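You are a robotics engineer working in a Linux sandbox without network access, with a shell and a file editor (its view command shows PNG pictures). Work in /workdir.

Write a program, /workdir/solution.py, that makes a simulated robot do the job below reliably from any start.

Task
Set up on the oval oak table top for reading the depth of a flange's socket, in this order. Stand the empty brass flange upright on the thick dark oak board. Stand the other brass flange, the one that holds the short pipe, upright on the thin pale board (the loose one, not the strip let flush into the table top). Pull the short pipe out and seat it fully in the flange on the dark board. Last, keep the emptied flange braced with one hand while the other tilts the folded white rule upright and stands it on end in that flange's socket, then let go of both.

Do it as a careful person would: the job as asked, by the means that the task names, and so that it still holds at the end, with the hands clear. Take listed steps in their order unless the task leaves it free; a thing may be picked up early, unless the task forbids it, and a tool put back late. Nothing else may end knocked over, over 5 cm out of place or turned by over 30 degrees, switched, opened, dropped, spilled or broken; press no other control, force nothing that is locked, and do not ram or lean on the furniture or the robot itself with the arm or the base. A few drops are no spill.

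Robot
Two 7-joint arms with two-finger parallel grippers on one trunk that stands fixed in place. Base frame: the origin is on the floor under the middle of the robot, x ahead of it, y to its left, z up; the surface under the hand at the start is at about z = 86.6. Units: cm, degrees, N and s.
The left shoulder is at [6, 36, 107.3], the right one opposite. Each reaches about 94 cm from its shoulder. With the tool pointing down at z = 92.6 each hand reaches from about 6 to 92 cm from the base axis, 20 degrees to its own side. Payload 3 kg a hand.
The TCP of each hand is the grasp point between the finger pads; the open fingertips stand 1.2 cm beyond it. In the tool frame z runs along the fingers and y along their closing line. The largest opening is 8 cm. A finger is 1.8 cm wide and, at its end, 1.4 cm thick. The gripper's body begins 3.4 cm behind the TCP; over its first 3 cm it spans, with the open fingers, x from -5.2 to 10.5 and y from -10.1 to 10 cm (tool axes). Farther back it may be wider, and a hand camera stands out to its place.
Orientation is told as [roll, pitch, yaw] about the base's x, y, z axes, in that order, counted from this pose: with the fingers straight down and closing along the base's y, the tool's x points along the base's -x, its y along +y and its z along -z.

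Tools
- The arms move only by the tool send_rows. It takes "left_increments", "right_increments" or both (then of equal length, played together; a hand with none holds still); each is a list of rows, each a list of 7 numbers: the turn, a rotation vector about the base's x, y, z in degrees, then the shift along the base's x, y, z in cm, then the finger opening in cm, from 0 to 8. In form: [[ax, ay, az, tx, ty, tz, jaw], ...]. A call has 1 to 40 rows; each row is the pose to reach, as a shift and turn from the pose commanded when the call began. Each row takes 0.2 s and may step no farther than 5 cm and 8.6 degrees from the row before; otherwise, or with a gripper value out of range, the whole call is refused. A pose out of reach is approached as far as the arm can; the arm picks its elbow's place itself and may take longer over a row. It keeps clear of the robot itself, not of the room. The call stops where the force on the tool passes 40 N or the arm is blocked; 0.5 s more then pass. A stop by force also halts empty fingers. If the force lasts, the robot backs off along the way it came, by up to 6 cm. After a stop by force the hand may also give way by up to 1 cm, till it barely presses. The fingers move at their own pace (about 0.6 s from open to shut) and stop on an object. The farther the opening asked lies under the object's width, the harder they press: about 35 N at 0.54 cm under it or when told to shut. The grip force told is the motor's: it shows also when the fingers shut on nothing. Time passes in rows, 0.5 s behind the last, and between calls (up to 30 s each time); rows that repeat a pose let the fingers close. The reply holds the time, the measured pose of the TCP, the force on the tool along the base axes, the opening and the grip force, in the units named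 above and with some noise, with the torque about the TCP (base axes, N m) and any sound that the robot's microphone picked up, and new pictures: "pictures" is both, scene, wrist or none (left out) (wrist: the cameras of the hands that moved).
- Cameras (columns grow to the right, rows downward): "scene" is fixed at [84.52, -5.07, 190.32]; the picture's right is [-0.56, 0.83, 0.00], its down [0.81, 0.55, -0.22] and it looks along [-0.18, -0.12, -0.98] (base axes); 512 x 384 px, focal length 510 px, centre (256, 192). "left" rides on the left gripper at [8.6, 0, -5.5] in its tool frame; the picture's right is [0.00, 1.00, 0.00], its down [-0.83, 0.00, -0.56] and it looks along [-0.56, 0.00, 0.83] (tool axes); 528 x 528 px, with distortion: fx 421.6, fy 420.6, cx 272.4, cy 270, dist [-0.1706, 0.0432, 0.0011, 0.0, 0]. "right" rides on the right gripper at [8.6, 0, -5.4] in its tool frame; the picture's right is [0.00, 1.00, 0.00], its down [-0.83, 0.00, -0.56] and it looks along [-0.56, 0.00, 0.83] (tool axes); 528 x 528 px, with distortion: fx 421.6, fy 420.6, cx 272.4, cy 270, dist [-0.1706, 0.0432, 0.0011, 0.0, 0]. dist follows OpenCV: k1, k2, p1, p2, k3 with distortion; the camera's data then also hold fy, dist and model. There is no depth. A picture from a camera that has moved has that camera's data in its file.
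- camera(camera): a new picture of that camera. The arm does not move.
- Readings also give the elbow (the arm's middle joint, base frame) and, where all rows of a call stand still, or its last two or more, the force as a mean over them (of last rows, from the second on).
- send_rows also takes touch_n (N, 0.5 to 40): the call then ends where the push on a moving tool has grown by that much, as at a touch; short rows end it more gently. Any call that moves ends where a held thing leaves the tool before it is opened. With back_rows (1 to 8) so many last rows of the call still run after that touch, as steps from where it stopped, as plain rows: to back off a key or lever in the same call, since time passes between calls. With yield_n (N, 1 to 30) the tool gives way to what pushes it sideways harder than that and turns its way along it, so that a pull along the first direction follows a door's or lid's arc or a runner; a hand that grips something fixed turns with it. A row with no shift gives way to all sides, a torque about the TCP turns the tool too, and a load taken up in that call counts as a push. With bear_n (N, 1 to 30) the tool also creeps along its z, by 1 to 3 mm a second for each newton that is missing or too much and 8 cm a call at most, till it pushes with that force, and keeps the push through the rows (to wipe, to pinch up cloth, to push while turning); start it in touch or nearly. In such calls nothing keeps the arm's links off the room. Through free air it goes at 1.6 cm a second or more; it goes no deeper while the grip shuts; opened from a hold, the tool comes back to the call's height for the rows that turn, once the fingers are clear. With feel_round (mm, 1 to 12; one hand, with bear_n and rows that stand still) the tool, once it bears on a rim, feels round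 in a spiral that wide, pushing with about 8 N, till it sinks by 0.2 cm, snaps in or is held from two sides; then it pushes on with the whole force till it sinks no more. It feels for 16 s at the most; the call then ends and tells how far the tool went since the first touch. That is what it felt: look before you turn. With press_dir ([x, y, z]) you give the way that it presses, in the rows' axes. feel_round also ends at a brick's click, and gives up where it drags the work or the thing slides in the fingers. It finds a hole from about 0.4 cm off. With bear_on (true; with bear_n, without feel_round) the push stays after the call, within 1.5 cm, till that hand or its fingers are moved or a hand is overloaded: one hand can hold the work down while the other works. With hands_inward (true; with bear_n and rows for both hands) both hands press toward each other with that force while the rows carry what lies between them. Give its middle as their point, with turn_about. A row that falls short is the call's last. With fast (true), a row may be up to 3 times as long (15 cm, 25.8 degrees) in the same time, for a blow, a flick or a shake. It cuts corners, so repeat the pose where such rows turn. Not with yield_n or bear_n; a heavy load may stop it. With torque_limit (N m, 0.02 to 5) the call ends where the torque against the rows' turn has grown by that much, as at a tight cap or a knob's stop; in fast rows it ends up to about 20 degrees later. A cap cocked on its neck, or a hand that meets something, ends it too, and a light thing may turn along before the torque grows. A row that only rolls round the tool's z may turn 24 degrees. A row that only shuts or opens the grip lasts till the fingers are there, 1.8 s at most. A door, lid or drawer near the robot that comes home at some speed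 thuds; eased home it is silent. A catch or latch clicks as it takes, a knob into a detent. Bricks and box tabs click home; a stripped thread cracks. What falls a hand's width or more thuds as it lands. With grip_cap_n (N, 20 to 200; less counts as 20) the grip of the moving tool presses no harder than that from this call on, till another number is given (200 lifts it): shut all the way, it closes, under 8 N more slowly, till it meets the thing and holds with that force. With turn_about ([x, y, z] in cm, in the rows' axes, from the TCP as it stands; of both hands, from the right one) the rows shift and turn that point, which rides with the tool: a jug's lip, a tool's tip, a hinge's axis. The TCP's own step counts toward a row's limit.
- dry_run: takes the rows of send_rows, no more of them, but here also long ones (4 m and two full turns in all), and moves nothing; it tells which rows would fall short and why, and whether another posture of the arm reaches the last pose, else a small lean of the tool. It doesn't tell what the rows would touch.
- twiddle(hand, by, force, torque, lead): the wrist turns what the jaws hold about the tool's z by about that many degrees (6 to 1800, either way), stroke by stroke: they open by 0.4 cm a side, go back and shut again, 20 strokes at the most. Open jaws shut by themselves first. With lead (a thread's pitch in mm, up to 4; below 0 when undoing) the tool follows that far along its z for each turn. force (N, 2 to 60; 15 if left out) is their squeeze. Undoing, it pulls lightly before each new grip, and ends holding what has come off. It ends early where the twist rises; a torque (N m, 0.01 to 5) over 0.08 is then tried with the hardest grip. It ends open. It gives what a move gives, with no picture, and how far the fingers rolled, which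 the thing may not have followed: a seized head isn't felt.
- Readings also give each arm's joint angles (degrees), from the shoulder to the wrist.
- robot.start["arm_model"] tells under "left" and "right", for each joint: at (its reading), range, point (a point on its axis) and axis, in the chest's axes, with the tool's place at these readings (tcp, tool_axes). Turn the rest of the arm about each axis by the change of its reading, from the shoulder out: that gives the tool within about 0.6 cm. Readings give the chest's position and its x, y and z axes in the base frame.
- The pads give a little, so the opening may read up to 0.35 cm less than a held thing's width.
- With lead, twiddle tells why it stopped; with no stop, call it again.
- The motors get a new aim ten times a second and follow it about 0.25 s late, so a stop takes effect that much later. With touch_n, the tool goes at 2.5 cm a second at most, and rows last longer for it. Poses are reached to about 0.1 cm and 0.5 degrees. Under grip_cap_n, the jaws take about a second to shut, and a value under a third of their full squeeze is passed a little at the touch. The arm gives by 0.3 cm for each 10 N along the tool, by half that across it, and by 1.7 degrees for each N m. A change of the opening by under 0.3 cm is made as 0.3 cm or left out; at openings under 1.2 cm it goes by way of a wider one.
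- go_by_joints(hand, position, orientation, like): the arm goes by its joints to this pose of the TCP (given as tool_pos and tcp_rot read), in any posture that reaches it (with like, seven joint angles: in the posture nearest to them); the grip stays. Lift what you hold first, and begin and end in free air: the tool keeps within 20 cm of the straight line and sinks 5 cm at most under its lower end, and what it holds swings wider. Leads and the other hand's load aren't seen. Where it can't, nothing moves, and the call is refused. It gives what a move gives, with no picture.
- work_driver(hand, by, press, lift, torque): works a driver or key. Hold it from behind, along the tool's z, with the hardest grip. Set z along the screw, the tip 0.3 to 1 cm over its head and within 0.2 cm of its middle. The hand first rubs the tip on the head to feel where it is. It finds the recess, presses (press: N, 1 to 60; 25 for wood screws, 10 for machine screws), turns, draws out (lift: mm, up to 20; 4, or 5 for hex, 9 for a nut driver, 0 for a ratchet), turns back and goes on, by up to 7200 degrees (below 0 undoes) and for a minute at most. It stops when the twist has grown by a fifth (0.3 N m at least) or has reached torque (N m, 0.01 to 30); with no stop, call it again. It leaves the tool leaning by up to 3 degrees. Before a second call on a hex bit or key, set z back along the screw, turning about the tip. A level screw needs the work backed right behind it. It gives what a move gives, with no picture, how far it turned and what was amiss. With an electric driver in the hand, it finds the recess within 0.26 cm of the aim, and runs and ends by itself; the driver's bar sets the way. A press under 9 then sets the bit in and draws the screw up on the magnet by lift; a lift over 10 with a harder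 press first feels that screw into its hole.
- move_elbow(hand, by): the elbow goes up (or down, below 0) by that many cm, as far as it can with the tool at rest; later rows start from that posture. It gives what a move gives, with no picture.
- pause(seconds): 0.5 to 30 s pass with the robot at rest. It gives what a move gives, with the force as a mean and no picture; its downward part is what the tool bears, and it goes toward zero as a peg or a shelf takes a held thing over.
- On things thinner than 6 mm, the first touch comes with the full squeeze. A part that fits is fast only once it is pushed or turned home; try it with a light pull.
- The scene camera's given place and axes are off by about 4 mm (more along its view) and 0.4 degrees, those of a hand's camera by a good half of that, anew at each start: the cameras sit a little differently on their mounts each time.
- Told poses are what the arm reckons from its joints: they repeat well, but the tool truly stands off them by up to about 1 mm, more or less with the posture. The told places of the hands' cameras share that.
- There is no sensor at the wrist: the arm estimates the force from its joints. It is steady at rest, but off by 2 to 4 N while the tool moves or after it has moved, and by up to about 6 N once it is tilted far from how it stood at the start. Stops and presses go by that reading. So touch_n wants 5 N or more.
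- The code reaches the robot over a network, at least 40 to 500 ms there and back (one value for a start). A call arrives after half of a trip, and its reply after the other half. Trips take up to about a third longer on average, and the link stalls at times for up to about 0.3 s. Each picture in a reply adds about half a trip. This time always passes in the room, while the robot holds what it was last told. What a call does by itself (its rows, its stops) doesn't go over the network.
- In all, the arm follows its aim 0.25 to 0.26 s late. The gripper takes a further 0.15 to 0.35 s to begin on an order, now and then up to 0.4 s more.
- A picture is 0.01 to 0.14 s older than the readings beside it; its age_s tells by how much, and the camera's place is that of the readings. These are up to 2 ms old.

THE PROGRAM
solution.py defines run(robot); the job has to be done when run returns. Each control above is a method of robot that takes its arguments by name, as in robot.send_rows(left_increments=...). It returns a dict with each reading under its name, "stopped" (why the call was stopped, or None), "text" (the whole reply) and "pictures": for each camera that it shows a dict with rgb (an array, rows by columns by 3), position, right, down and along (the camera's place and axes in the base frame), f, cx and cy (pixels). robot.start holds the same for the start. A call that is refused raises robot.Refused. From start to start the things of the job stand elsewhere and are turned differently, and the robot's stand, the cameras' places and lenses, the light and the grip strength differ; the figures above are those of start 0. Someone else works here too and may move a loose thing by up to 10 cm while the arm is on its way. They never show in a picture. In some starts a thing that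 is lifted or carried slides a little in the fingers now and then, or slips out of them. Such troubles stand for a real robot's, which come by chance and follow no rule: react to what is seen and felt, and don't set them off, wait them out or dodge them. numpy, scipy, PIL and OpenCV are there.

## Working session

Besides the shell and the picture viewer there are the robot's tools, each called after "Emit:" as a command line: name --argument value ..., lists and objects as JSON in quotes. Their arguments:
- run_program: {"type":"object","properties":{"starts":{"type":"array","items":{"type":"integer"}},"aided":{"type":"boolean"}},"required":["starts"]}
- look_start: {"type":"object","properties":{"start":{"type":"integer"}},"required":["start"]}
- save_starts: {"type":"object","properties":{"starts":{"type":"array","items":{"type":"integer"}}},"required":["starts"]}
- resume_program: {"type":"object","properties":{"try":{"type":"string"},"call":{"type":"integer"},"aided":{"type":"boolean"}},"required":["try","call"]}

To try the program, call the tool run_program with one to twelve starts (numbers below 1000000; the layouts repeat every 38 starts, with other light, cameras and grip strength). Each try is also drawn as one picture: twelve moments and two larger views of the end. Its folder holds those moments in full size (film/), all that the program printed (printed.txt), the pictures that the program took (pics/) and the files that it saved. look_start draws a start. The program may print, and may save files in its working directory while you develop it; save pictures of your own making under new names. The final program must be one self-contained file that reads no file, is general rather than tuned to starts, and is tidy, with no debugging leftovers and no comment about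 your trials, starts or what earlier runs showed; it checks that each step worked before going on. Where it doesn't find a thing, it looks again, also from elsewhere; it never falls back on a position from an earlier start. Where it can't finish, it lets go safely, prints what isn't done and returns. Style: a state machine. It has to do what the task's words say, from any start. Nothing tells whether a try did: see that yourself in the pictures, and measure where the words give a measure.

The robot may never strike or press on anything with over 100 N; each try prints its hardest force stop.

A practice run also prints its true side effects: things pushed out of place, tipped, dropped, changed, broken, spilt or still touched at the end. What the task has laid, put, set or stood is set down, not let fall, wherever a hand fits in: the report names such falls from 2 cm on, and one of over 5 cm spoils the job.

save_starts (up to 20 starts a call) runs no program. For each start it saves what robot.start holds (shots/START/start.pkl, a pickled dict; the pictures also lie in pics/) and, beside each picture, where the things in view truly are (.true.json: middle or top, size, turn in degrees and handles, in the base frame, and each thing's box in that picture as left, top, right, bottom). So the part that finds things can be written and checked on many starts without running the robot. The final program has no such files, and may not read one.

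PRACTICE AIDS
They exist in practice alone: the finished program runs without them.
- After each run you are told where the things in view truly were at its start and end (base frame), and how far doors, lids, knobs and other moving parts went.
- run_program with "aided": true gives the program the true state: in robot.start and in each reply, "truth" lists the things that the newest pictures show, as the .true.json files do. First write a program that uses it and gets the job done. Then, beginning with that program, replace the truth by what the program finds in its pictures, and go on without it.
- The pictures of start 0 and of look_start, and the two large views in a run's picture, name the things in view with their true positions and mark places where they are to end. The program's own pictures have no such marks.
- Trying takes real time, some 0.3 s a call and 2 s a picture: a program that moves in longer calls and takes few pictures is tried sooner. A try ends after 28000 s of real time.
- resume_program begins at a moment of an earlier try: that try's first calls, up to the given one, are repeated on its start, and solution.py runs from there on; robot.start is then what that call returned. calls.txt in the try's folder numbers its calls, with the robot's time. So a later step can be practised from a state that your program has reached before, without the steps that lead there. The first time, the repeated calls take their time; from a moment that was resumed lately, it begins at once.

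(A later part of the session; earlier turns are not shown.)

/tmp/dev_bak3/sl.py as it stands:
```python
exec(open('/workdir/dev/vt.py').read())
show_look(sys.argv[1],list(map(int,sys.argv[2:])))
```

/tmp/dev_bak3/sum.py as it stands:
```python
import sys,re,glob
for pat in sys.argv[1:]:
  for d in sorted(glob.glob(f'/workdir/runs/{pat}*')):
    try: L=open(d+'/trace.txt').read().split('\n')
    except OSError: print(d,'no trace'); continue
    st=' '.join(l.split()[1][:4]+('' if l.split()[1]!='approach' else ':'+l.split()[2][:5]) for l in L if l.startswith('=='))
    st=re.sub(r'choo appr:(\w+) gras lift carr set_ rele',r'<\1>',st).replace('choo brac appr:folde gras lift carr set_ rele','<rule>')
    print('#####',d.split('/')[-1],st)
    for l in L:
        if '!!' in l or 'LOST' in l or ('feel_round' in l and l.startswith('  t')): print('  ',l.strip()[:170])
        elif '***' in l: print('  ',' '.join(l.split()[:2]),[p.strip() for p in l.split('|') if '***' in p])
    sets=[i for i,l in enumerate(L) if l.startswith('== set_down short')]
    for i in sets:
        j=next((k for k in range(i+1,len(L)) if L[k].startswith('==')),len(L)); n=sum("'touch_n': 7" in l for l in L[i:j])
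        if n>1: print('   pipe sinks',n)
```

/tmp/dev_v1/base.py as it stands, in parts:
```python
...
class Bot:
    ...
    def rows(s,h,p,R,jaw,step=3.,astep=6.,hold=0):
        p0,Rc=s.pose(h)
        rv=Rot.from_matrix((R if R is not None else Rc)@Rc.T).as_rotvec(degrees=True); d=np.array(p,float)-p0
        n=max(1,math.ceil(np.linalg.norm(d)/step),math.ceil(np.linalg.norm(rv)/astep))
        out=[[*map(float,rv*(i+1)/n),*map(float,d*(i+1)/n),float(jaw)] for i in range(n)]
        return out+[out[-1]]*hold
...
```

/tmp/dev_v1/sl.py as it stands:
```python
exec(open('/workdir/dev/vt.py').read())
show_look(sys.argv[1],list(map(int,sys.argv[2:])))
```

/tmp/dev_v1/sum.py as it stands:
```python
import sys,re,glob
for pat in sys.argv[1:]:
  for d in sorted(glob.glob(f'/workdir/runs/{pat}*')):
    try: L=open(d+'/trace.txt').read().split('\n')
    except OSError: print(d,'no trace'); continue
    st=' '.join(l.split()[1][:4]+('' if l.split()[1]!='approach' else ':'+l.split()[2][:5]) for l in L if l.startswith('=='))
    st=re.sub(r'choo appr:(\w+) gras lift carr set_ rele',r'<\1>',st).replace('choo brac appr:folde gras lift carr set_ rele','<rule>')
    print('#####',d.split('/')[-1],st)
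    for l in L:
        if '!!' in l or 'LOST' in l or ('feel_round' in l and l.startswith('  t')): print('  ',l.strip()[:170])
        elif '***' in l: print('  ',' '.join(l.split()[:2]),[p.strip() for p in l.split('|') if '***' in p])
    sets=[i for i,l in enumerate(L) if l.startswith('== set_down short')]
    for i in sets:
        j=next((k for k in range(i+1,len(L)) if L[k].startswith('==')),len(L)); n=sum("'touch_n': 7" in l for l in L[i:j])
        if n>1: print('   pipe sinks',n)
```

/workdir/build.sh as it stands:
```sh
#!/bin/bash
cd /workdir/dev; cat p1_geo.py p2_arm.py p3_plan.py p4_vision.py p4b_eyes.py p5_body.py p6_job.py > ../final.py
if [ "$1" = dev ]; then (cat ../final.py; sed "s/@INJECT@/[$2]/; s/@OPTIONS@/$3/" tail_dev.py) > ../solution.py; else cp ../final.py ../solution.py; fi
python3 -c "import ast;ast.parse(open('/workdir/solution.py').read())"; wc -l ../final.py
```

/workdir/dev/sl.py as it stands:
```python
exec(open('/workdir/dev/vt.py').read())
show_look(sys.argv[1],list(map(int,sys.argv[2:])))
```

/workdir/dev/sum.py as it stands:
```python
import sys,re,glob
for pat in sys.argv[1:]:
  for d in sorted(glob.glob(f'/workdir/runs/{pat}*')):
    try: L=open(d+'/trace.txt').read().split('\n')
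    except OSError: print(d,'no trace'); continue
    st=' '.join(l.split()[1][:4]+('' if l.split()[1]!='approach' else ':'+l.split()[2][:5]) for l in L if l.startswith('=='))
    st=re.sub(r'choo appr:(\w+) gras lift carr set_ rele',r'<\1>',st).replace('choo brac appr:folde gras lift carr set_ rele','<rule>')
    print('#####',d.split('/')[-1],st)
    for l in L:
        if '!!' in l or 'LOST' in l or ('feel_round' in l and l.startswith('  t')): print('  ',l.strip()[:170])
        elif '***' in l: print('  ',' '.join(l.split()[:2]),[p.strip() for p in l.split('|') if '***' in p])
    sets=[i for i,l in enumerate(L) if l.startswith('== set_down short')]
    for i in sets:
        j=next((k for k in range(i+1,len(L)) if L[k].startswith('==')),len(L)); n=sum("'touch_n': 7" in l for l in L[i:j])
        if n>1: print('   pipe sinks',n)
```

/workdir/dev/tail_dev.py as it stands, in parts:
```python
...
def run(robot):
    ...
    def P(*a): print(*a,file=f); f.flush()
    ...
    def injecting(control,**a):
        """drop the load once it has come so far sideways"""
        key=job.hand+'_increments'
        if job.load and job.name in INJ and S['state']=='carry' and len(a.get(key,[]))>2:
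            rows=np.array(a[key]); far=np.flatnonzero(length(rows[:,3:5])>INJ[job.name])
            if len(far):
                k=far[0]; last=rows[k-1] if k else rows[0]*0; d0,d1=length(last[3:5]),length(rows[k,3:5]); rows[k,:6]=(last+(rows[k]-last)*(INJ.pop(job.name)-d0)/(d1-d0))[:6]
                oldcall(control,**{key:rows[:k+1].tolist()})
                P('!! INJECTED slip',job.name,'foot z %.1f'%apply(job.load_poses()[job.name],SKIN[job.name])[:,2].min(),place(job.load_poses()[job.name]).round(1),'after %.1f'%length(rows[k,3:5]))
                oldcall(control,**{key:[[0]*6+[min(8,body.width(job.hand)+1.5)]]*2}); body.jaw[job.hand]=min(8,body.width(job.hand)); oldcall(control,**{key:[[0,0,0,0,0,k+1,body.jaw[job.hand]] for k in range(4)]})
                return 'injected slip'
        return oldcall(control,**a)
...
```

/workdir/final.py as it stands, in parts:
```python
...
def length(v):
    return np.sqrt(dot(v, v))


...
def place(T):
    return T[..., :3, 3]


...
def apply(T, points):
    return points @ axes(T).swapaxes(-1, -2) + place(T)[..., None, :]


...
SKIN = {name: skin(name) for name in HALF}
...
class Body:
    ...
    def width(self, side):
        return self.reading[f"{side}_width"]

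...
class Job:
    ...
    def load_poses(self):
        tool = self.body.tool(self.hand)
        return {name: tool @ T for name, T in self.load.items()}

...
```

```bash
cd /workdir; export OMP_NUM_THREADS=1 OPENBLAS_NUM_THREADS=1; python3 dev/rp.py '024_*' | grep -B1 "bad \[(" | cut -c1-400 & python3 dev/rp.py '029_*' '031_*' | grep -B1 "bad \[(" | cut -c1-400; wait
```

```text
024_start210 mount [ 0.12 -0.29 -0.55] again 2:folded 5:empty  6:folded 8:folded 10:pipe f 10:short  16:short  25:folded
  bad [(0, 'folded', 1.6), (1, 'folded', 1.7), (2, 'folded', 1.7), (3, 'folded', 1.6), (4, 'folded', 1.5), (5, 'folded', 1.5), (6, 'folded', 1.5), (7, 'folded', 1.5), (8, 'folded', 1.5), (9, 'folded', 1.5), (10, 'folded', 1.5), (11, 'folded', 1.5)]
Still running in the background as job /tmp/bash_jobs.1000/e9a613478f44 (pid 9714).
```

```bash
cd /workdir; cat dev/t5.py; ls shots | tr '\n' ' '; sleep 120; cat /tmp/bash_jobs.1000/e9a613478f44/stdout
```

```text
exec(open('/workdir/dev/vt.py').read())
import resource
for s in map(int,sys.argv[1:]):
    d,T=TR.load(s); W=world_of(T); arms={k:Arm(k,d) for k in('left','right')}
    views=[View(cam,pic,balls_of(arms,d)) for cam,pic in d['pictures'].items()]
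    e=Eyes(); t=time.time(); e.look(views,'right',from_told(d['right_tool_pos'],d['right_tcp_rot']),{},True); out=''
    for n in W:
        if n not in e.belief.things: out+=' | %s MISSING'%n; continue
        f=fit_outlines([n],e.belief,views); er=displacement(n,W[n],e.belief.things[n])
        out+=' | %s %d/%d e%.2f%s'%(n[:7],sum(f.matches),len(f.matches),er,' ***' if er>0.8 else '')
    z=e.zero_end()@W[RULE][:3,2] if RULE in e.belief.things else 9
    print(s,'%.1fs'%(time.time()-t),out,'zero %.0f'%z,flush=True)
print(resource.getrusage(0).ru_maxrss/1e3)
0 1 10 11 12 13 14 15 16 17 18 19 2 20 200 201 202 203 204 205 206 207 208 209 21 210 211 212 213 214 215 216 217 218 219 22 220 221 222 223 224 225 226 227 228 229 23 230 231 232 233 234 235 236 237 238 239 24 240 241 242 243 244 245 246 247 248 249 25 250 251 252 253 254 255 256 257 258 259 26 260 261 262 263 264 265 266 267 268 269 27 270 271 272 273 274 275 276 277 278 279 28 29 3 30 31 32 33 34 35 36 37 38 39 4 5 6 7 8 9 024_start210 mount [ 0.12 -0.29 -0.55] again 2:folded 5:empty  6:folded 8:folded 10:pipe f 10:short  16:short  25:folded
  bad [(0, 'folded', 1.6), (1, 'folded', 1.7), (2, 'folded', 1.7), (3, 'folded', 1.6), (4, 'folded', 1.5), (5, 'folded', 1.5), (6, 'folded', 1.5), (7, 'folded', 1.5), (8, 'folded', 1.5), (9, 'folded', 1.5), (10, 'folded', 1.5), (11, 'folded', 1.5)]
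```

```bash
cd /workdir; export OMP_NUM_THREADS=1 OPENBLAS_NUM_THREADS=1; cat /tmp/bash_jobs.1000/e9a613478f44/stdout | cut -c1-330; (python3 dev/t5.py $(seq 200 219) > /tmp/a.txt & python3 dev/t5.py $(seq 220 239) > /tmp/b.txt; wait); cat /tmp/a.txt /tmp/b.txt | grep '\*\*\*\|MISS'; cat /tmp/a.txt /tmp/b.txt | grep -o "folded  [0-9/]* e[0-9.]*" | sed 's/.* e//' | sort -n | tr '\n' ' '
```

```text
024_start210 mount [ 0.12 -0.29 -0.55] again 2:folded 5:empty  6:folded 8:folded 10:pipe f 10:short  16:short  25:folded
  bad [(0, 'folded', 1.6), (1, 'folded', 1.7), (2, 'folded', 1.7), (3, 'folded', 1.6), (4, 'folded', 1.5), (5, 'folded', 1.5), (6, 'folded', 1.5), (7, 'folded', 1.5), (8, 'folded', 1.5), (9, 'folded', 1.5), (10, 'folded', 1.5), (11, 'folded', 1.5)]
029_start404 mount [-0.06  0.15 -0.6 ] again 6:empty  11:pale b 12:pipe f 12:short  17:short  24:short  36:pipe f 36:folded 37:folded 39:folded 40:folded 43:folded 44:folded 46:empty  47:folded 52:empty  53:empty  54:empty  54:pipe f 55:empty  55:pipe f 56:empty  56:pipe f 57:folded
  bad [(36, 'folded', 6.0), (37, 'folded', 3.7), (38, 'folded', 3.8), (39, 'folded', 3.8), (40, 'folded', 29.4), (41, 'folded', 29.4), (42, 'folded', 29.3), (43, 'folded', 0.7), (44, 'folded', 3.9), (45, 'folded', 3.9), (46, 'folded', 4.0), (47, 'folded', 29.2)]
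--
029_start405 mount [-0.1  -0.37 -0.13] again 1:empty  8:empty  14:pipe f 14:short  19:short  26:short  48:folded 49:folded 50:folded
  bad [(35, 'folded', 8.8), (36, 'folded', 9.1), (37, 'folded', 9.0), (38, 'folded', 9.6), (39, 'folded', 9.7), (40, 'folded', 9.5), (41, 'folded', 9.7), (42, 'folded', 9.6), (43, 'folded', 9.7), (44, 'folded', 9.7), (45, 'folded', 8.6), (46, 'folded', 8.6)]
--
029_start407 mount [ 0.03  0.03 -0.44] again 6:empty  11:pipe f 11:short  17:pipe f 17:short  22:short  29:short  39:folded 49:folded
  bad [(38, 'folded', 3.9)]
0.10 0.11 0.12 0.13 0.14 0.15 0.15 0.17 0.18 0.20 0.20 0.20 0.20 0.21 0.22 0.23 0.23 0.24 0.24 0.25 0.25 0.25 0.25 0.26 0.29 0.29 0.29 0.29 0.29 0.31 0.32 0.32 0.32 0.33 0.33 0.35 0.35 0.36 0.43 0.48 
```

```bash
cd /workdir; python3 - <<'E'
s=open('/workdir/dev/tail_dev.py').read()
a=s.index("                k=far[0]; last="); b=s.index("                return 'injected slip'")
s=s[:a]+'''                k=max(far[0]-2,0); INJ.pop(job.name); w=min(8,body.width(job.hand)+1.5); rows[k:,6]=w; body.jaw[job.hand]=w
                oldcall(control,**{key:rows[:k+5].tolist()})
                P('!! INJECTED slip',job.name,'foot z %.1f'%apply(job.load_poses()[job.name],SKIN[job.name])[:,2].min(),place(job.load_poses()[job.name]).round(1),'after %.1f'%length(rows[k,3:5]))
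                oldcall(control,**{key:[[0,0,0,0,0,0,w]]*3})
'''+s[b:]
open('/workdir/dev/tail_dev.py','w').write(s)
E
./build.sh dev "(PIPE,5,24),(RULE,2,20)" "drag={PIPE:1}"
```

```text
1934 ../final.py
```

Emit:
run_program --starts '[410]' --aided true

```text
start 410: the program ran to its end; ended at 462 s after 167 calls; force stops 0; side effects: none; picture: runs/032_start410/film.png
truly, at the start (base frame, cm): spare flange middle [76.4, -15.6, 93.6], turned -135.0 degrees; dark oak sample middle [92.3, -28.7, 92.3], turned -134.0 degrees; pipe flange middle [87.5, 0.0, 93.6], turned -105.0 degrees; thin test board middle [64.3, -4.9, 91.0], turned -45.0 degrees; short pipe middle [87.5, 0.0, 97.1], turned -125.0 degrees; spare flange socket top [76.4, -15.6, 91.2], turned -147.0 degrees; folding rule middle [60.6, -18.1, 92.1], turned 116.0 degrees; flange socket top [87.5, 0.0, 91.3], turned -135.0 degrees; wireless charger middle [75.3, 12.0, 88.5], turned -143.0 degrees; foam mounting pad middle [75.2, 12.0, 87.2], turned -143.0 degrees; plywood cover plate middle [89.9, 9.9, 90.1], turned -143.0 degrees
truly, at the end (base frame, cm): spare flange middle [92.5, -28.8, 97.4], turned -135.0 degrees; dark oak sample middle [92.3, -28.7, 92.3], turned -133.0 degrees; pipe flange middle [64.4, -5.0, 94.8], turned -106.0 degrees; thin test board middle [64.3, -4.9, 91.0], turned -45.0 degrees; short pipe middle [92.6, -28.8, 100.9], turned -126.0 degrees; spare flange socket top [92.5, -28.8, 95.0], turned -147.0 degrees; folding rule middle [64.6, -4.8, 104.2], turned 28.0 degrees; flange socket top [64.4, -5.0, 92.5], turned -136.0 degrees; wireless charger middle [75.3, 12.0, 88.5], turned -143.0 degrees; foam mounting pad middle [75.2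, 12.0, 87.2], turned -143.0 degrees; paint brush middle [59.0, 47.0, 86.8], turned 45.0 degrees
carry: the right hand injected slip
carry: the right hand injected slip
All four steps are done.
cpu 82 s, 277 MB, 45 looks
```

Emit:
run_program --starts '[411,412,413,414,415,416,417,418,419,420]' --aided true

```text
start 411: the program ran to its end; ended at 487 s after 167 calls; force stops 0; side effects: none; picture: runs/033_start411/film.png
truly, at the start (base frame, cm): spare flange middle [76.4, -15.6, 93.6], turned -135.0 degrees; dark oak sample middle [83.2, -34.4, 92.3], turned 116.0 degrees; pipe flange middle [87.5, 0.0, 93.6], turned -105.0 degrees; thin test board middle [64.3, -4.9, 91.0], turned -45.0 degrees; short pipe middle [87.5, 0.0, 97.1], turned -125.0 degrees; spare flange socket top [76.4, -15.6, 91.2], turned -147.0 degrees; folding rule middle [61.5, -22.6, 92.1], turned 124.0 degrees; flange socket top [87.5, 0.0, 91.3], turned -135.0 degrees; wireless charger middle [75.3, 12.0, 88.5], turned -143.0 degrees; foam mounting pad middle [75.2, 12.0, 87.2], turned -143.0 degrees; plywood cover plate middle [89.9, 9.9, 90.1], turned -143.0 degrees
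truly, at the end (base frame, cm): spare flange middle [83.3, -34.5, 97.4], turned -135.0 degrees; dark oak sample middle [83.2, -34.4, 92.3], turned 116.0 degrees; pipe flange middle [64.1, -4.9, 94.8], turned -103.0 degrees; thin test board middle [64.3, -5.0, 91.0], turned -45.0 degrees; short pipe middle [83.2, -34.5, 100.9], turned -125.0 degrees; spare flange socket top [83.3, -34.5, 95.0], turned -147.0 degrees; folding rule middle [64.3, -4.9, 104.2], turned -154.0 degrees; flange socket top [64.1, -4.9, 92.5], turned -133.0 degrees; wireless charger middle [75.3, 12.0, 88.5], turned -143.0 degrees; foam mounting pad middle [75.2, 12.0, 87.2], turned -143.0 degrees; paint brush middle [59.0, 47.0, 86.8], turned 45.0 degrees
carry: the right hand injected slip
carry: the right hand injected slip
All four steps are done.
cpu 111 s, 275 MB, 46 looks

start 412: the program ran to its end; ended at 463 s after 169 calls; force stops 0; side effects: none; picture: runs/033_start412/film.png
truly, at the start (base frame, cm): spare flange middle [76.4, -15.5, 93.6], turned -135.0 degrees; dark oak sample middle [93.6, -28.0, 92.3], turned 174.0 degrees; pipe flange middle [87.5, 0.0, 93.6], turned -105.0 degrees; thin test board middle [64.3, -4.9, 91.0], turned -45.0 degrees; short pipe middle [87.5, 0.0, 97.1], turned -125.0 degrees; spare flange socket top [76.4, -15.5, 91.2], turned -147.0 degrees; folding rule middle [62.4, -23.9, 92.1], turned -30.0 degrees; flange socket top [87.5, 0.0, 91.3], turned -135.0 degrees; wireless charger middle [75.3, 12.0, 88.5], turned -143.0 degrees; foam mounting pad middle [75.2, 12.0, 87.2], turned -143.0 degrees
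truly, at the end (base frame, cm): spare flange middle [93.7, -28.2, 97.4], turned -135.0 degrees; dark oak sample middle [93.6, -28.0, 92.3], turned 174.0 degrees; pipe flange middle [64.2, -4.9, 94.8], turned -106.0 degrees; thin test board middle [64.3, -4.9, 91.0], turned -45.0 degrees; short pipe middle [93.8, -28.2, 100.9], turned -126.0 degrees; spare flange socket top [93.7, -28.2, 95.0], turned -147.0 degrees; folding rule middle [63.9, -5.4, 104.2], turned -152.0 degrees; flange socket top [64.2, -4.9, 92.5], turned -135.0 degrees; wireless charger middle [75.3, 12.0, 88.5], turned -143.0 degrees; foam mounting pad middle [75.2, 12.0, 87.2], turned -143.0 degrees
carry: the right hand injected slip
carry: the right hand injected slip
approach: the folded rule is not where it was
All four steps are done.
cpu 169 s, 321 MB, 41 looks

start 413: the program ran to its end; ended at 434 s after 176 calls; force stops 0; side effects: none; picture: runs/033_start413/film.png
truly, at the start (base frame, cm): spare flange middle [72.8, -19.1, 93.6], turned -135.0 degrees; dark oak sample middle [75.1, -41.9, 92.3], turned -58.0 degrees; pipe flange middle [84.0, -3.5, 93.6], turned -105.0 degrees; thin test board middle [60.8, -8.5, 91.0], turned -45.0 degrees; short pipe middle [84.0, -3.5, 97.1], turned -125.0 degrees; spare flange socket top [72.8, -19.1, 91.2], turned -147.0 degrees; folding rule middle [74.0, -8.6, 92.1], turned -46.0 degrees; flange socket top [84.0, -3.5, 91.3], turned -135.0 degrees; wireless charger middle [71.7, 8.4, 88.5], turned -143.0 degrees; foam mounting pad middle [71.6, 8.5, 87.2], turned -143.0 degrees
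truly, at the end (base frame, cm): spare flange middle [75.3, -42.5, 97.4], turned -136.0 degrees; dark oak sample middle [75.1, -41.9, 92.3], turned -58.0 degrees; pipe flange middle [60.7, -8.6, 94.8], turned -103.0 degrees; thin test board middle [60.8, -8.5, 91.0], turned -45.0 degrees; short pipe middle [75.3, -42.6, 100.9], turned -136.0 degrees; spare flange socket top [75.3, -42.5, 95.0], turned -148.0 degrees; folding rule middle [60.8, -8.5, 104.2], turned -152.0 degrees; flange socket top [60.7, -8.6, 92.5], turned -133.0 degrees; paint brush middle [55.5, 43.5, 86.8], turned 45.0 degrees; wireless charger middle [71.7, 8.4, 88.5], turned -143.0 degrees; foam mounting pad middle [71.6, 8.5, 87.2], turned -143.0 degrees; felt waxing block middle [50.2, 50.2, 87.8], turned -141.0 degrees
carry: the right hand injected slip
choose: no way found to move the short pipe
carry: the right hand injected slip
All four steps are done.
cpu 103 s, 282 MB, 50 looks

start 414: the program ran to its end; ended at 768 s after 313 calls; force stops 0; side effects: none; picture: runs/033_start414/film.png
truly, at the start (base frame, cm): spare flange middle [72.8, -19.1, 93.6], turned -135.0 degrees; dark oak sample middle [76.0, -40.1, 92.3], turned 148.0 degrees; pipe flange middle [84.0, -3.5, 93.6], turned -105.0 degrees; thin test board middle [60.8, -8.5, 91.0], turned -45.0 degrees; short pipe middle [84.0, -3.5, 97.1], turned -125.0 degrees; spare flange socket top [72.8, -19.1, 91.2], turned -147.0 degrees; folding rule middle [57.7, -21.8, 92.1], turned -52.0 degrees; flange socket top [84.0, -3.5, 91.3], turned -135.0 degrees; wireless charger middle [71.7, 8.4, 88.5], turned -143.0 degrees; foam mounting pad middle [71.6, 8.5, 87.2], turned -143.0 degrees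; paint brush middle [55.5, 43.5, 86.8], turned 45.0 degrees; plywood cover plate middle [86.3, 6.4, 90.1], turned -143.0 degrees
truly, at the end (base frame, cm): spare flange middle [76.1, -40.1, 97.4], turned -134.0 degrees; dark oak sample middle [76.0, -40.1, 92.3], turned 148.0 degrees; pipe flange middle [60.8, -8.5, 94.8], turned -106.0 degrees; thin test board middle [60.8, -8.5, 91.0], turned -45.0 degrees; short pipe middle [76.1, -40.1, 100.9], turned -124.0 degrees; spare flange socket top [76.1, -40.1, 95.0], turned -146.0 degrees; folding rule middle [44.5, -8.3, 87.4], turned 116.0 degrees; flange socket top [60.8, -8.5, 92.5], turned -135.0 degrees; paint brush middle [55.5, 43.5, 86.8], turned 45.0 degrees; wireless charger middle [71.7, 8.4, 88.5], turned -143.0 degrees; foam mounting pad middle [71.6, 8.5, 87.2], turned -143.0 degrees
grasp: the empty flange is not where it was
carry: the right hand injected slip
carry: the right hand injected slip
grasp: the right fingers closed to 0.0 cm
grasp: the right fingers closed to 0.0 cm
grasp: the right fingers closed to 0.0 cm
grasp: the right fingers closed to 0.0 cm
grasp: the right fingers closed to 0.0 cm
grasp: the right fingers closed to 0.0 cm
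grasp: the right fingers closed to 0.0 cm
grasp: the right fingers closed to 0.0 cm
Not done: the folded rule is not seen standing in the pipe flange.
cpu 198 s, 316 MB, 75 looks

start 415: the program ran to its end; ended at 382 s after 167 calls; force stops 0; side effects: none; picture: runs/033_start415/film.png
truly, at the start (base frame, cm): spare flange middle [66.3, -29.7, 93.6], turned -153.0 degrees; dark oak sample middle [81.1, -38.7, 92.3], turned -48.0 degrees; pipe flange middle [84.0, -3.5, 93.6], turned -105.0 degrees; thin test board middle [60.8, -8.5, 91.0], turned -45.0 degrees; short pipe middle [84.0, -3.5, 97.1], turned -125.0 degrees; spare flange socket top [66.3, -29.7, 91.2], turned -165.0 degrees; folding rule middle [60.3, -22.1, 92.1], turned -135.0 degrees; flange socket top [84.0, -3.5, 91.3], turned -135.0 degrees; wireless charger middle [71.7, 8.4, 88.5], turned -143.0 degrees; foam mounting pad middle [71.6, 8.5, 87.2], turned -143.0 degrees; plywood cover plate middle [86.3, 6.4, 90.1], turned -143.0 degrees
truly, at the end (base frame, cm): spare flange middle [81.2, -38.6, 97.4], turned -153.0 degrees; dark oak sample middle [81.1, -38.7, 92.3], turned -48.0 degrees; pipe flange middle [60.7, -8.4, 94.8], turned -100.0 degrees; thin test board middle [60.8, -8.5, 91.0], turned -45.0 degrees; short pipe middle [81.3, -38.7, 100.9], turned -115.0 degrees; spare flange socket top [81.2, -38.6, 95.0], turned -165.0 degrees; folding rule middle [61.0, -8.3, 104.2], turned 82.0 degrees; flange socket top [60.7, -8.4, 92.5], turned -130.0 degrees; paint brush middle [55.5, 43.5, 86.8], turned 45.0 degrees; wireless charger middle [71.7, 8.4, 88.5], turned -143.0 degrees; foam mounting pad middle [71.6, 8.5, 87.2], turned -143.0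 degrees
carry: the right hand injected slip
carry: the right hand injected slip
All four steps are done.
cpu 79 s, 269 MB, 45 looks

start 416: the program ran to its end; ended at 390 s after 159 calls; force stops 0; side effects: none; picture: runs/033_start416/film.png
truly, at the start (base frame, cm): spare flange middle [79.9, -19.1, 93.6], turned -135.0 degrees; dark oak sample middle [84.4, -40.9, 92.3], turned 167.0 degrees; pipe flange middle [91.1, -3.5, 93.6], turned -105.0 degrees; thin test board middle [67.9, -8.5, 91.0], turned -45.0 degrees; short pipe middle [91.1, -3.5, 97.1], turned -125.0 degrees; spare flange socket top [79.9, -19.1, 91.2], turned -147.0 degrees; folding rule middle [67.4, -22.1, 92.1], turned -135.0 degrees; flange socket top [91.1, -3.5, 91.3], turned -135.0 degrees; wireless charger middle [78.8, 8.4, 88.5], turned -143.0 degrees; foam mounting pad middle [78.7, 8.5, 87.2], turned -143.0 degrees
truly, at the end (base frame, cm): spare flange middle [84.5, -41.0, 97.4], turned -135.0 degrees; dark oak sample middle [84.4, -40.9, 92.3], turned 167.0 degrees; pipe flange middle [67.9, -8.5, 94.8], turned -106.0 degrees; thin test board middle [67.9, -8.5, 91.0], turned -45.0 degrees; short pipe middle [84.5, -41.0, 100.9], turned 121.0 degrees; spare flange socket top [84.5, -41.0, 95.0], turned -147.0 degrees; folding rule middle [67.8, -8.5, 104.2], turned -152.0 degrees; flange socket top [67.9, -8.5, 92.5], turned -135.0 degrees; paint brush middle [62.6, 43.5, 86.8], turned 45.0 degrees; felt waxing block middle [57.3, 50.2, 87.8], turned -141.0 degrees; sponge middle [41.4, 47.0, 87.6]
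carry: the right hand injected slip
All four steps are done.
cpu 77 s, 259 MB, 44 looks

start 417: the program ran to its end; ended at 281 s after 129 calls; force stops 0; side effects: none; picture: runs/033_start417/film.png
truly, at the start (base frame, cm): spare flange middle [82.9, -21.9, 93.6], turned 132.0 degrees; dark oak sample middle [75.7, -38.0, 92.3], turned -133.0 degrees; pipe flange middle [87.5, 0.0, 93.6], turned -105.0 degrees; thin test board middle [64.3, -4.9, 91.0], turned -45.0 degrees; short pipe middle [87.5, 0.0, 97.1], turned -125.0 degrees; spare flange socket top [82.9, -21.9, 91.2], turned 120.0 degrees; folding rule middle [63.8, -18.5, 92.1], turned -135.0 degrees; flange socket top [87.5, 0.0, 91.3], turned -135.0 degrees; wireless charger middle [75.3, 12.0, 88.5], turned -143.0 degrees; foam mounting pad middle [75.2, 12.0, 87.2], turned -143.0 degrees
truly, at the end (base frame, cm): spare flange middle [75.6, -38.1, 97.4], turned 128.0 degrees; dark oak sample middle [75.7, -38.0, 92.3], turned -133.0 degrees; pipe flange middle [64.2, -5.0, 94.8], turned -106.0 degrees; thin test board middle [64.3, -4.9, 91.0], turned -45.0 degrees; short pipe middle [101.8, -3.9, 92.8], turned 28.0 degrees; spare flange socket top [75.6, -38.1, 95.0], turned 116.0 degrees; folding rule middle [63.1, -17.9, 92.1], turned -141.0 degrees; flange socket top [64.2, -5.0, 92.5], turned -136.0 degrees; wireless charger middle [75.3, 12.0, 88.5], turned -143.0 degrees; foam mounting pad middle [75.2, 12.0, 87.2], turned -143.0 degrees; paint brush middle [59.0, 47.0, 86.8], turned 45.0 degrees
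grasp: the empty flange is not where it was
carry: the right hand injected slip
choose: no way found to move the short pipe
choose: no way found to move the short pipe
choose: no way found to move the short pipe
choose: no way found to move the short pipe
choose: no way found to move the short pipe
choose: no way found to move the short pipe
choose: no way found to move the short pipe
choose: no way found to move the short pipe
Not done: the short pipe is not seen standing in the empty flange.
Not done: the folded rule is not seen standing in the pipe flange.
cpu 73 s, 285 MB, 29 looks

start 418: the program ran to its end; ended at 1177 s after 451 calls; force stops 0; side effects: none; picture: runs/033_start418/film.png
truly, at the start (base frame, cm): spare flange middle [72.8, -19.1, 93.6], turned -135.0 degrees; dark oak sample middle [80.7, -34.6, 92.3], turned 142.0 degrees; pipe flange middle [84.0, -3.5, 93.6], turned -105.0 degrees; thin test board middle [60.8, -8.5, 91.0], turned -45.0 degrees; short pipe middle [84.0, -3.5, 97.1], turned -125.0 degrees; spare flange socket top [72.8, -19.1, 91.2], turned -147.0 degrees; folding rule middle [58.7, -28.2, 92.1], turned -32.0 degrees; flange socket top [84.0, -3.5, 91.3], turned -135.0 degrees; wireless charger middle [71.7, 8.4, 88.5], turned -143.0 degrees; foam mounting pad middle [71.6, 8.5, 87.2], turned -143.0 degrees
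truly, at the end (base frame, cm): spare flange middle [80.7, -34.7, 97.4], turned -135.0 degrees; dark oak sample middle [80.7, -34.6, 92.3], turned 142.0 degrees; pipe flange middle [60.8, -8.5, 94.8], turned -115.0 degrees; thin test board middle [60.8, -8.5, 91.0], turned -45.0 degrees; short pipe middle [80.7, -34.8, 100.9], turned -148.0 degrees; spare flange socket top [80.7, -34.7, 95.0], turned -147.0 degrees; folding rule middle [45.9, -22.0, 87.4], turned 122.0 degrees; flange socket top [60.8, -8.5, 92.5], turned -145.0 degrees; paint brush middle [55.5, 43.5, 86.8], turned 45.0 degrees; wireless charger middle [71.7, 8.4, 88.5], turned -143.0 degrees; foam mounting pad middle [71.6, 8.5, 87.2], turned -143.0 degrees
carry: the right hand stopped in row 4 (right hand): the held thing left the tool; the commanded pose is now the measured one
carry: the right hand injected slip
carry: the right hand injected slip
approach: the folded rule is not where it was
grasp: the right fingers closed to 0.0 cm
grasp: the right fingers closed to 0.0 cm
grasp: the right fingers closed to 0.0 cm
grasp: the right fingers closed to 0.0 cm
grasp: the right fingers closed to 0.0 cm
grasp: the right fingers closed to 0.0 cm
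grasp: the right fingers closed to 0.0 cm
Not done: the folded rule is not seen standing in the pipe flange.
cpu 415 s, 309 MB, 101 looks

start 419: the program ran to its end; ended at 225 s after 76 calls; force stops 0; side effects: none; picture: runs/033_start419/film.png
truly, at the start (base frame, cm): spare flange middle [72.8, -19.1, 93.6], turned -135.0 degrees; dark oak sample middle [80.2, -39.2, 92.3], turned -12.0 degrees; pipe flange middle [84.0, -3.5, 93.6], turned -105.0 degrees; thin test board middle [60.8, -8.5, 91.0], turned -45.0 degrees; short pipe middle [84.0, -3.5, 97.1], turned -125.0 degrees; spare flange socket top [72.8, -19.1, 91.2], turned -147.0 degrees; folding rule middle [62.1, -22.8, 92.1], turned -43.0 degrees; flange socket top [84.0, -3.5, 91.3], turned -135.0 degrees; wireless charger middle [71.7, 8.4, 88.5], turned -143.0 degrees; foam mounting pad middle [71.6, 8.5, 87.2], turned -143.0 degrees; plywood cover plate middle [86.3, 6.4, 90.1], turned -143.0 degrees; paint brush middle [55.5, 43.5, 86.8], turned 45.0 degrees; felt waxing block middle [50.2, 50.2, 87.8], turned -141.0 degrees
truly, at the end (base frame, cm): spare flange middle [80.2, -39.3, 97.4], turned -135.0 degrees; dark oak sample middle [80.2, -39.2, 92.3], turned -12.0 degrees; pipe flange middle [60.8, -8.6, 94.8], turned -105.0 degrees; thin test board middle [60.8, -8.5, 91.0], turned -45.0 degrees; short pipe middle [66.9, -17.5, 93.9], turned -150.0 degrees; spare flange socket top [80.2, -39.3, 95.0], turned -147.0 degrees; folding rule middle [62.1, -22.8, 92.1], turned -43.0 degrees; flange socket top [60.8, -8.6, 92.5], turned -135.0 degrees; paint brush middle [55.5, 43.5, 86.8], turned 45.0 degrees; wireless charger middle [71.7, 8.4, 88.5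], turned -143.0 degrees; foam mounting pad middle [71.6, 8.5, 87.2], turned -143.0 degrees; felt waxing block middle [50.2, 50.2, 87.8], turned -141.0 degrees
carry: the right hand injected slip
Not done: the short pipe is not seen standing in the empty flange.
Not done: the folded rule is not seen standing in the pipe flange.
cpu 60 s, 247 MB, 20 looks

start 420: the program ran to its end; ended at 404 s after 160 calls; force stops 0; side effects: none; picture: runs/033_start420/film.png
truly, at the start (base frame, cm): spare flange middle [72.8, -19.1, 93.6], turned -135.0 degrees; dark oak sample middle [84.3, -33.4, 92.3], turned -19.0 degrees; pipe flange middle [84.0, -3.5, 93.6], turned -105.0 degrees; thin test board middle [60.8, -8.5, 91.0], turned -45.0 degrees; short pipe middle [84.0, -3.5, 97.1], turned -125.0 degrees; spare flange socket top [72.8, -19.1, 91.2], turned -147.0 degrees; folding rule middle [57.2, -20.8, 92.1], turned 131.0 degrees; flange socket top [84.0, -3.5, 91.3], turned -135.0 degrees; wireless charger middle [71.7, 8.4, 88.5], turned -143.0 degrees; foam mounting pad middle [71.6, 8.5, 87.2], turned -143.0 degrees; plywood cover plate middle [86.3, 6.4, 90.1], turned -143.0 degrees; paint brush middle [55.5, 43.5, 86.8], turned 45.0 degrees
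truly, at the end (base frame, cm): spare flange middle [84.4, -33.5, 97.4], turned -136.0 degrees; dark oak sample middle [84.3, -33.4, 92.3], turned -19.0 degrees; pipe flange middle [60.8, -8.5, 94.8], turned -105.0 degrees; thin test board middle [60.8, -8.5, 91.0], turned -45.0 degrees; short pipe middle [84.5, -33.6, 100.9], turned -124.0 degrees; spare flange socket top [84.4, -33.5, 95.0], turned -148.0 degrees; folding rule middle [61.2, -8.2, 104.2], turned -150.0 degrees; flange socket top [60.8, -8.5, 92.5], turned -135.0 degrees; paint brush middle [55.5, 43.5, 86.8], turned 45.0 degrees; wireless charger middle [71.7, 8.4, 88.5], turned -143.0 degrees; foam mounting pad middle [71.6, 8.5, 87.2], turned -143.0 degrees
carry: the right hand injected slip
carry: the right hand injected slip
All four steps are done.
cpu 88 s, 278 MB, 45 looks
```

```bash
cd /workdir; export OMP_NUM_THREADS=1 OPENBLAS_NUM_THREADS=1; python3 dev/sum.py 032 033 | cut -c1-200 | awk '/#####/{n=0} n++<9'; grep "truth short" runs/033_start419/trace.txt | tail -2; python3 dev/sl.py 033_start419 17 19
```

```text
##### 032_start410 surv <empty> <pipe> choo appr:short gras lift carr reco surv <short> surv choo brac appr:folde gras lift carr reco surv <rule> surv choo fini
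   !! INJECTED slip short pipe foot z 103.3 [ 77.6 -16.5 109.2] after 12.3
   !! TROUBLE the right hand injected slip
   !! INJECTED slip folded rule foot z 100.6 [ 64.3  -5.1 112.3] after 7.6
   !! TROUBLE the right hand injected slip
##### 033_start411 surv <empty> <pipe> choo appr:short gras lift carr reco surv <short> surv choo brac appr:folde gras lift carr reco surv choo appr:folde gras lift carr brac carr set_ rele surv choo 
   !! INJECTED slip short pipe foot z 103.2 [ 74.7 -21.5 109.1] after 12.8
   !! TROUBLE the right hand injected slip
   !! INJECTED slip folded rule foot z 100.6 [ 63.5 -15.4 112.3] after 3.5
   !! TROUBLE the right hand injected slip
##### 033_start412 surv <empty> <pipe> choo appr:short gras lift carr reco surv <short> surv choo brac appr:folde gras lift carr reco surv choo brac appr:folde reco surv choo fini
   !! INJECTED slip short pipe foot z 103.2 [ 81.1 -18.3 109.1] after 14.7
   !! TROUBLE the right hand injected slip
   !! INJECTED slip folded rule foot z 100.6 [ 64.2  -4.9 112.3] after 17.3
   !! TROUBLE the right hand injected slip
   look 33 ['rule 11/41 e8.62 *** (-3.31 -4.65 6.46 tilt 0.4/56)']
   look 34 ['rule 9/33 e8.61 *** (-3.37 -4.58 6.46 tilt 0.4/56)']
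   look 35 ['rule 21/27 e58.26 *** (5.15 -56.17 -14.59 tilt 91.0/56)']
   look 36 ['rule 11/14 e5.42 *** (-2.41 -4.57 -1.64 tilt 2.1/56)']
##### 033_start413 surv <empty> <pipe> choo appr:short gras lift carr reco surv choo reco surv <short> surv choo appr:folde gras lift carr reco surv <rule> surv choo fini
   !! INJECTED slip short pipe foot z 103.2 [ 65.9 -20.6 109.1] after 7.9
   !! TROUBLE the right hand injected slip
   !! TROUBLE no way found to move the short pipe
   t219.9 send_rows right 2 {'bear_n': 9, 'feel_round': 3} [74.85, -41.63, 108.79] F [-2.8, 2.5, 4.2] w 4.71 29.9
   t249.6 send_rows right 2 {'bear_n': 9, 'feel_round': 3} [74.65, -41.46, 103.76] F [-0.5, 0.9, -2.4] w 4.71 29.6 stopped in row 2 (right hand): it sank and bears again, or
   !! INJECTED slip folded rule foot z 95.5 [ 77.  -22.3  97.2] after 7.2
   !! TROUBLE the right hand injected slip
   pipe sinks 4
##### 033_start414 surv choo appr:empty gras reco surv <empty> <pipe> choo appr:short gras lift carr reco surv <short> surv choo brac appr:folde gras lift carr reco surv choo appr:folde gras reco surv
   !! TROUBLE the empty flange is not where it was
   !! INJECTED slip short pipe foot z 103.2 [ 69.9 -27.5 109.1] after 14.0
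   !! TROUBLE the right hand injected slip
   !! INJECTED slip folded rule foot z 100.6 [ 60.7  -9.5 112.3] after 7.3
   !! TROUBLE the right hand injected slip
   look 36 ['rule 47/72 e5.11 *** (1.30 1.71 4.64 tilt 90.0/90)']
   look 37 ['rule 23/33 e5.12 *** (1.29 1.70 4.66 tilt 90.0/90)']
   look 38 ['rule 19/25 e5.13 *** (1.28 1.71 4.67 tilt 90.0/90)']
##### 033_start415 surv <empty> <pipe> choo appr:short gras lift carr reco surv <short> surv choo brac appr:folde gras lift carr reco surv <rule> surv choo fini
   !! INJECTED slip short pipe foot z 103.4 [ 72.  -25.3 109.3] after 13.3
   !! TROUBLE the right hand injected slip
   !! INJECTED slip folded rule foot z 95.4 [ 66.5 -24.8  97.2] after 3.0
   !! TROUBLE the right hand injected slip
##### 033_start416 surv <empty> <pipe> choo appr:short gras lift carr reco surv choo draw reco surv <short> surv <rule> surv choo fini
   !! INJECTED slip short pipe foot z 103.3 [ 72.8 -18.3 109.1] after 4.1
   !! TROUBLE the right hand injected slip
   pipe sinks 2
##### 033_start417 surv choo appr:empty gras reco surv <empty> <pipe> choo appr:short gras lift carr reco surv choo reco surv choo reco surv choo reco surv choo reco surv choo reco surv choo reco surv
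   !! TROUBLE the empty flange is not where it was
   !! INJECTED slip short pipe foot z 103.3 [ 73.  -30.9 109.2] after 22.2
   !! TROUBLE the right hand injected slip
   !! TROUBLE no way found to move the short pipe
   !! TROUBLE no way found to move the short pipe
   !! TROUBLE no way found to move the short pipe
   !! TROUBLE no way found to move the short pipe
   !! TROUBLE no way found to move the short pipe
##### 033_start418 surv <empty> choo appr:pipe gras lift carr reco surv <pipe> choo appr:short gras lift carr reco surv choo draw reco surv <short> surv choo brac appr:folde gras lift carr reco surv c
   !! TROUBLE the right hand stopped in row 4 (right hand): the held thing left the tool; the commanded pose is now the measured one
   !! INJECTED slip short pipe foot z 103.3 [ 67.4 -17.2 109.2] after 5.5
   !! TROUBLE the right hand injected slip
   look 22 ['tube 7/55 e15.25 *** (-0.43 0.76 15.23 tilt 0.3/101)']
   !! INJECTED slip folded rule foot z 100.6 [ 60.9  -8.4 112.3] after 15.9
   !! TROUBLE the right hand injected slip
   look 46 ['rule 39/69 e3.78 *** (0.83 -1.58 3.33 tilt 88.8/90)']
   look 47 ['rule 8/16 e25.56 *** (12.52 15.07 16.41 tilt 13.5/90)']
##### 033_start419 surv <empty> <pipe> choo appr:short gras lift carr reco surv fini
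   !! INJECTED slip short pipe foot z 103.4 [ 65.8 -16.8 109.2] after 2.4
   !! TROUBLE the right hand injected slip
   look 17 ['tube 9/57 e15.29 *** (-1.06 0.74 15.24 tilt 0.3/102)']
   look 18 ['tube 8/38 e15.27 *** (-1.08 0.77 15.21 tilt 0.3/102)']
   look 19 ['tube 4/39 e15.29 *** (-1.12 0.76 15.23 tilt 0.3/102)']
##### 033_start420 surv <empty> <pipe> choo appr:short gras lift carr reco surv <short> surv choo brac appr:folde gras lift carr reco surv <rule> surv choo fini
   !! INJECTED slip short pipe foot z 103.2 [ 75.7 -24.5 109. ] after 15.4
   !! TROUBLE the right hand injected slip
   !! INJECTED slip folded rule foot z 92.9 [ 58.3 -24.7  95.2] after 2.0
   !! TROUBLE the right hand injected slip
       truth short pipe [60.9, -8.6, 106.5] -125.0 0 [100.7, 112.4] in hand [ 0.7 -0.   3.4]
       truth short pipe [66.9, -17.5, 93.9] -150.0 102 [89.6, 98.2] in hand [ 4.5 -1.3 18.2]
```

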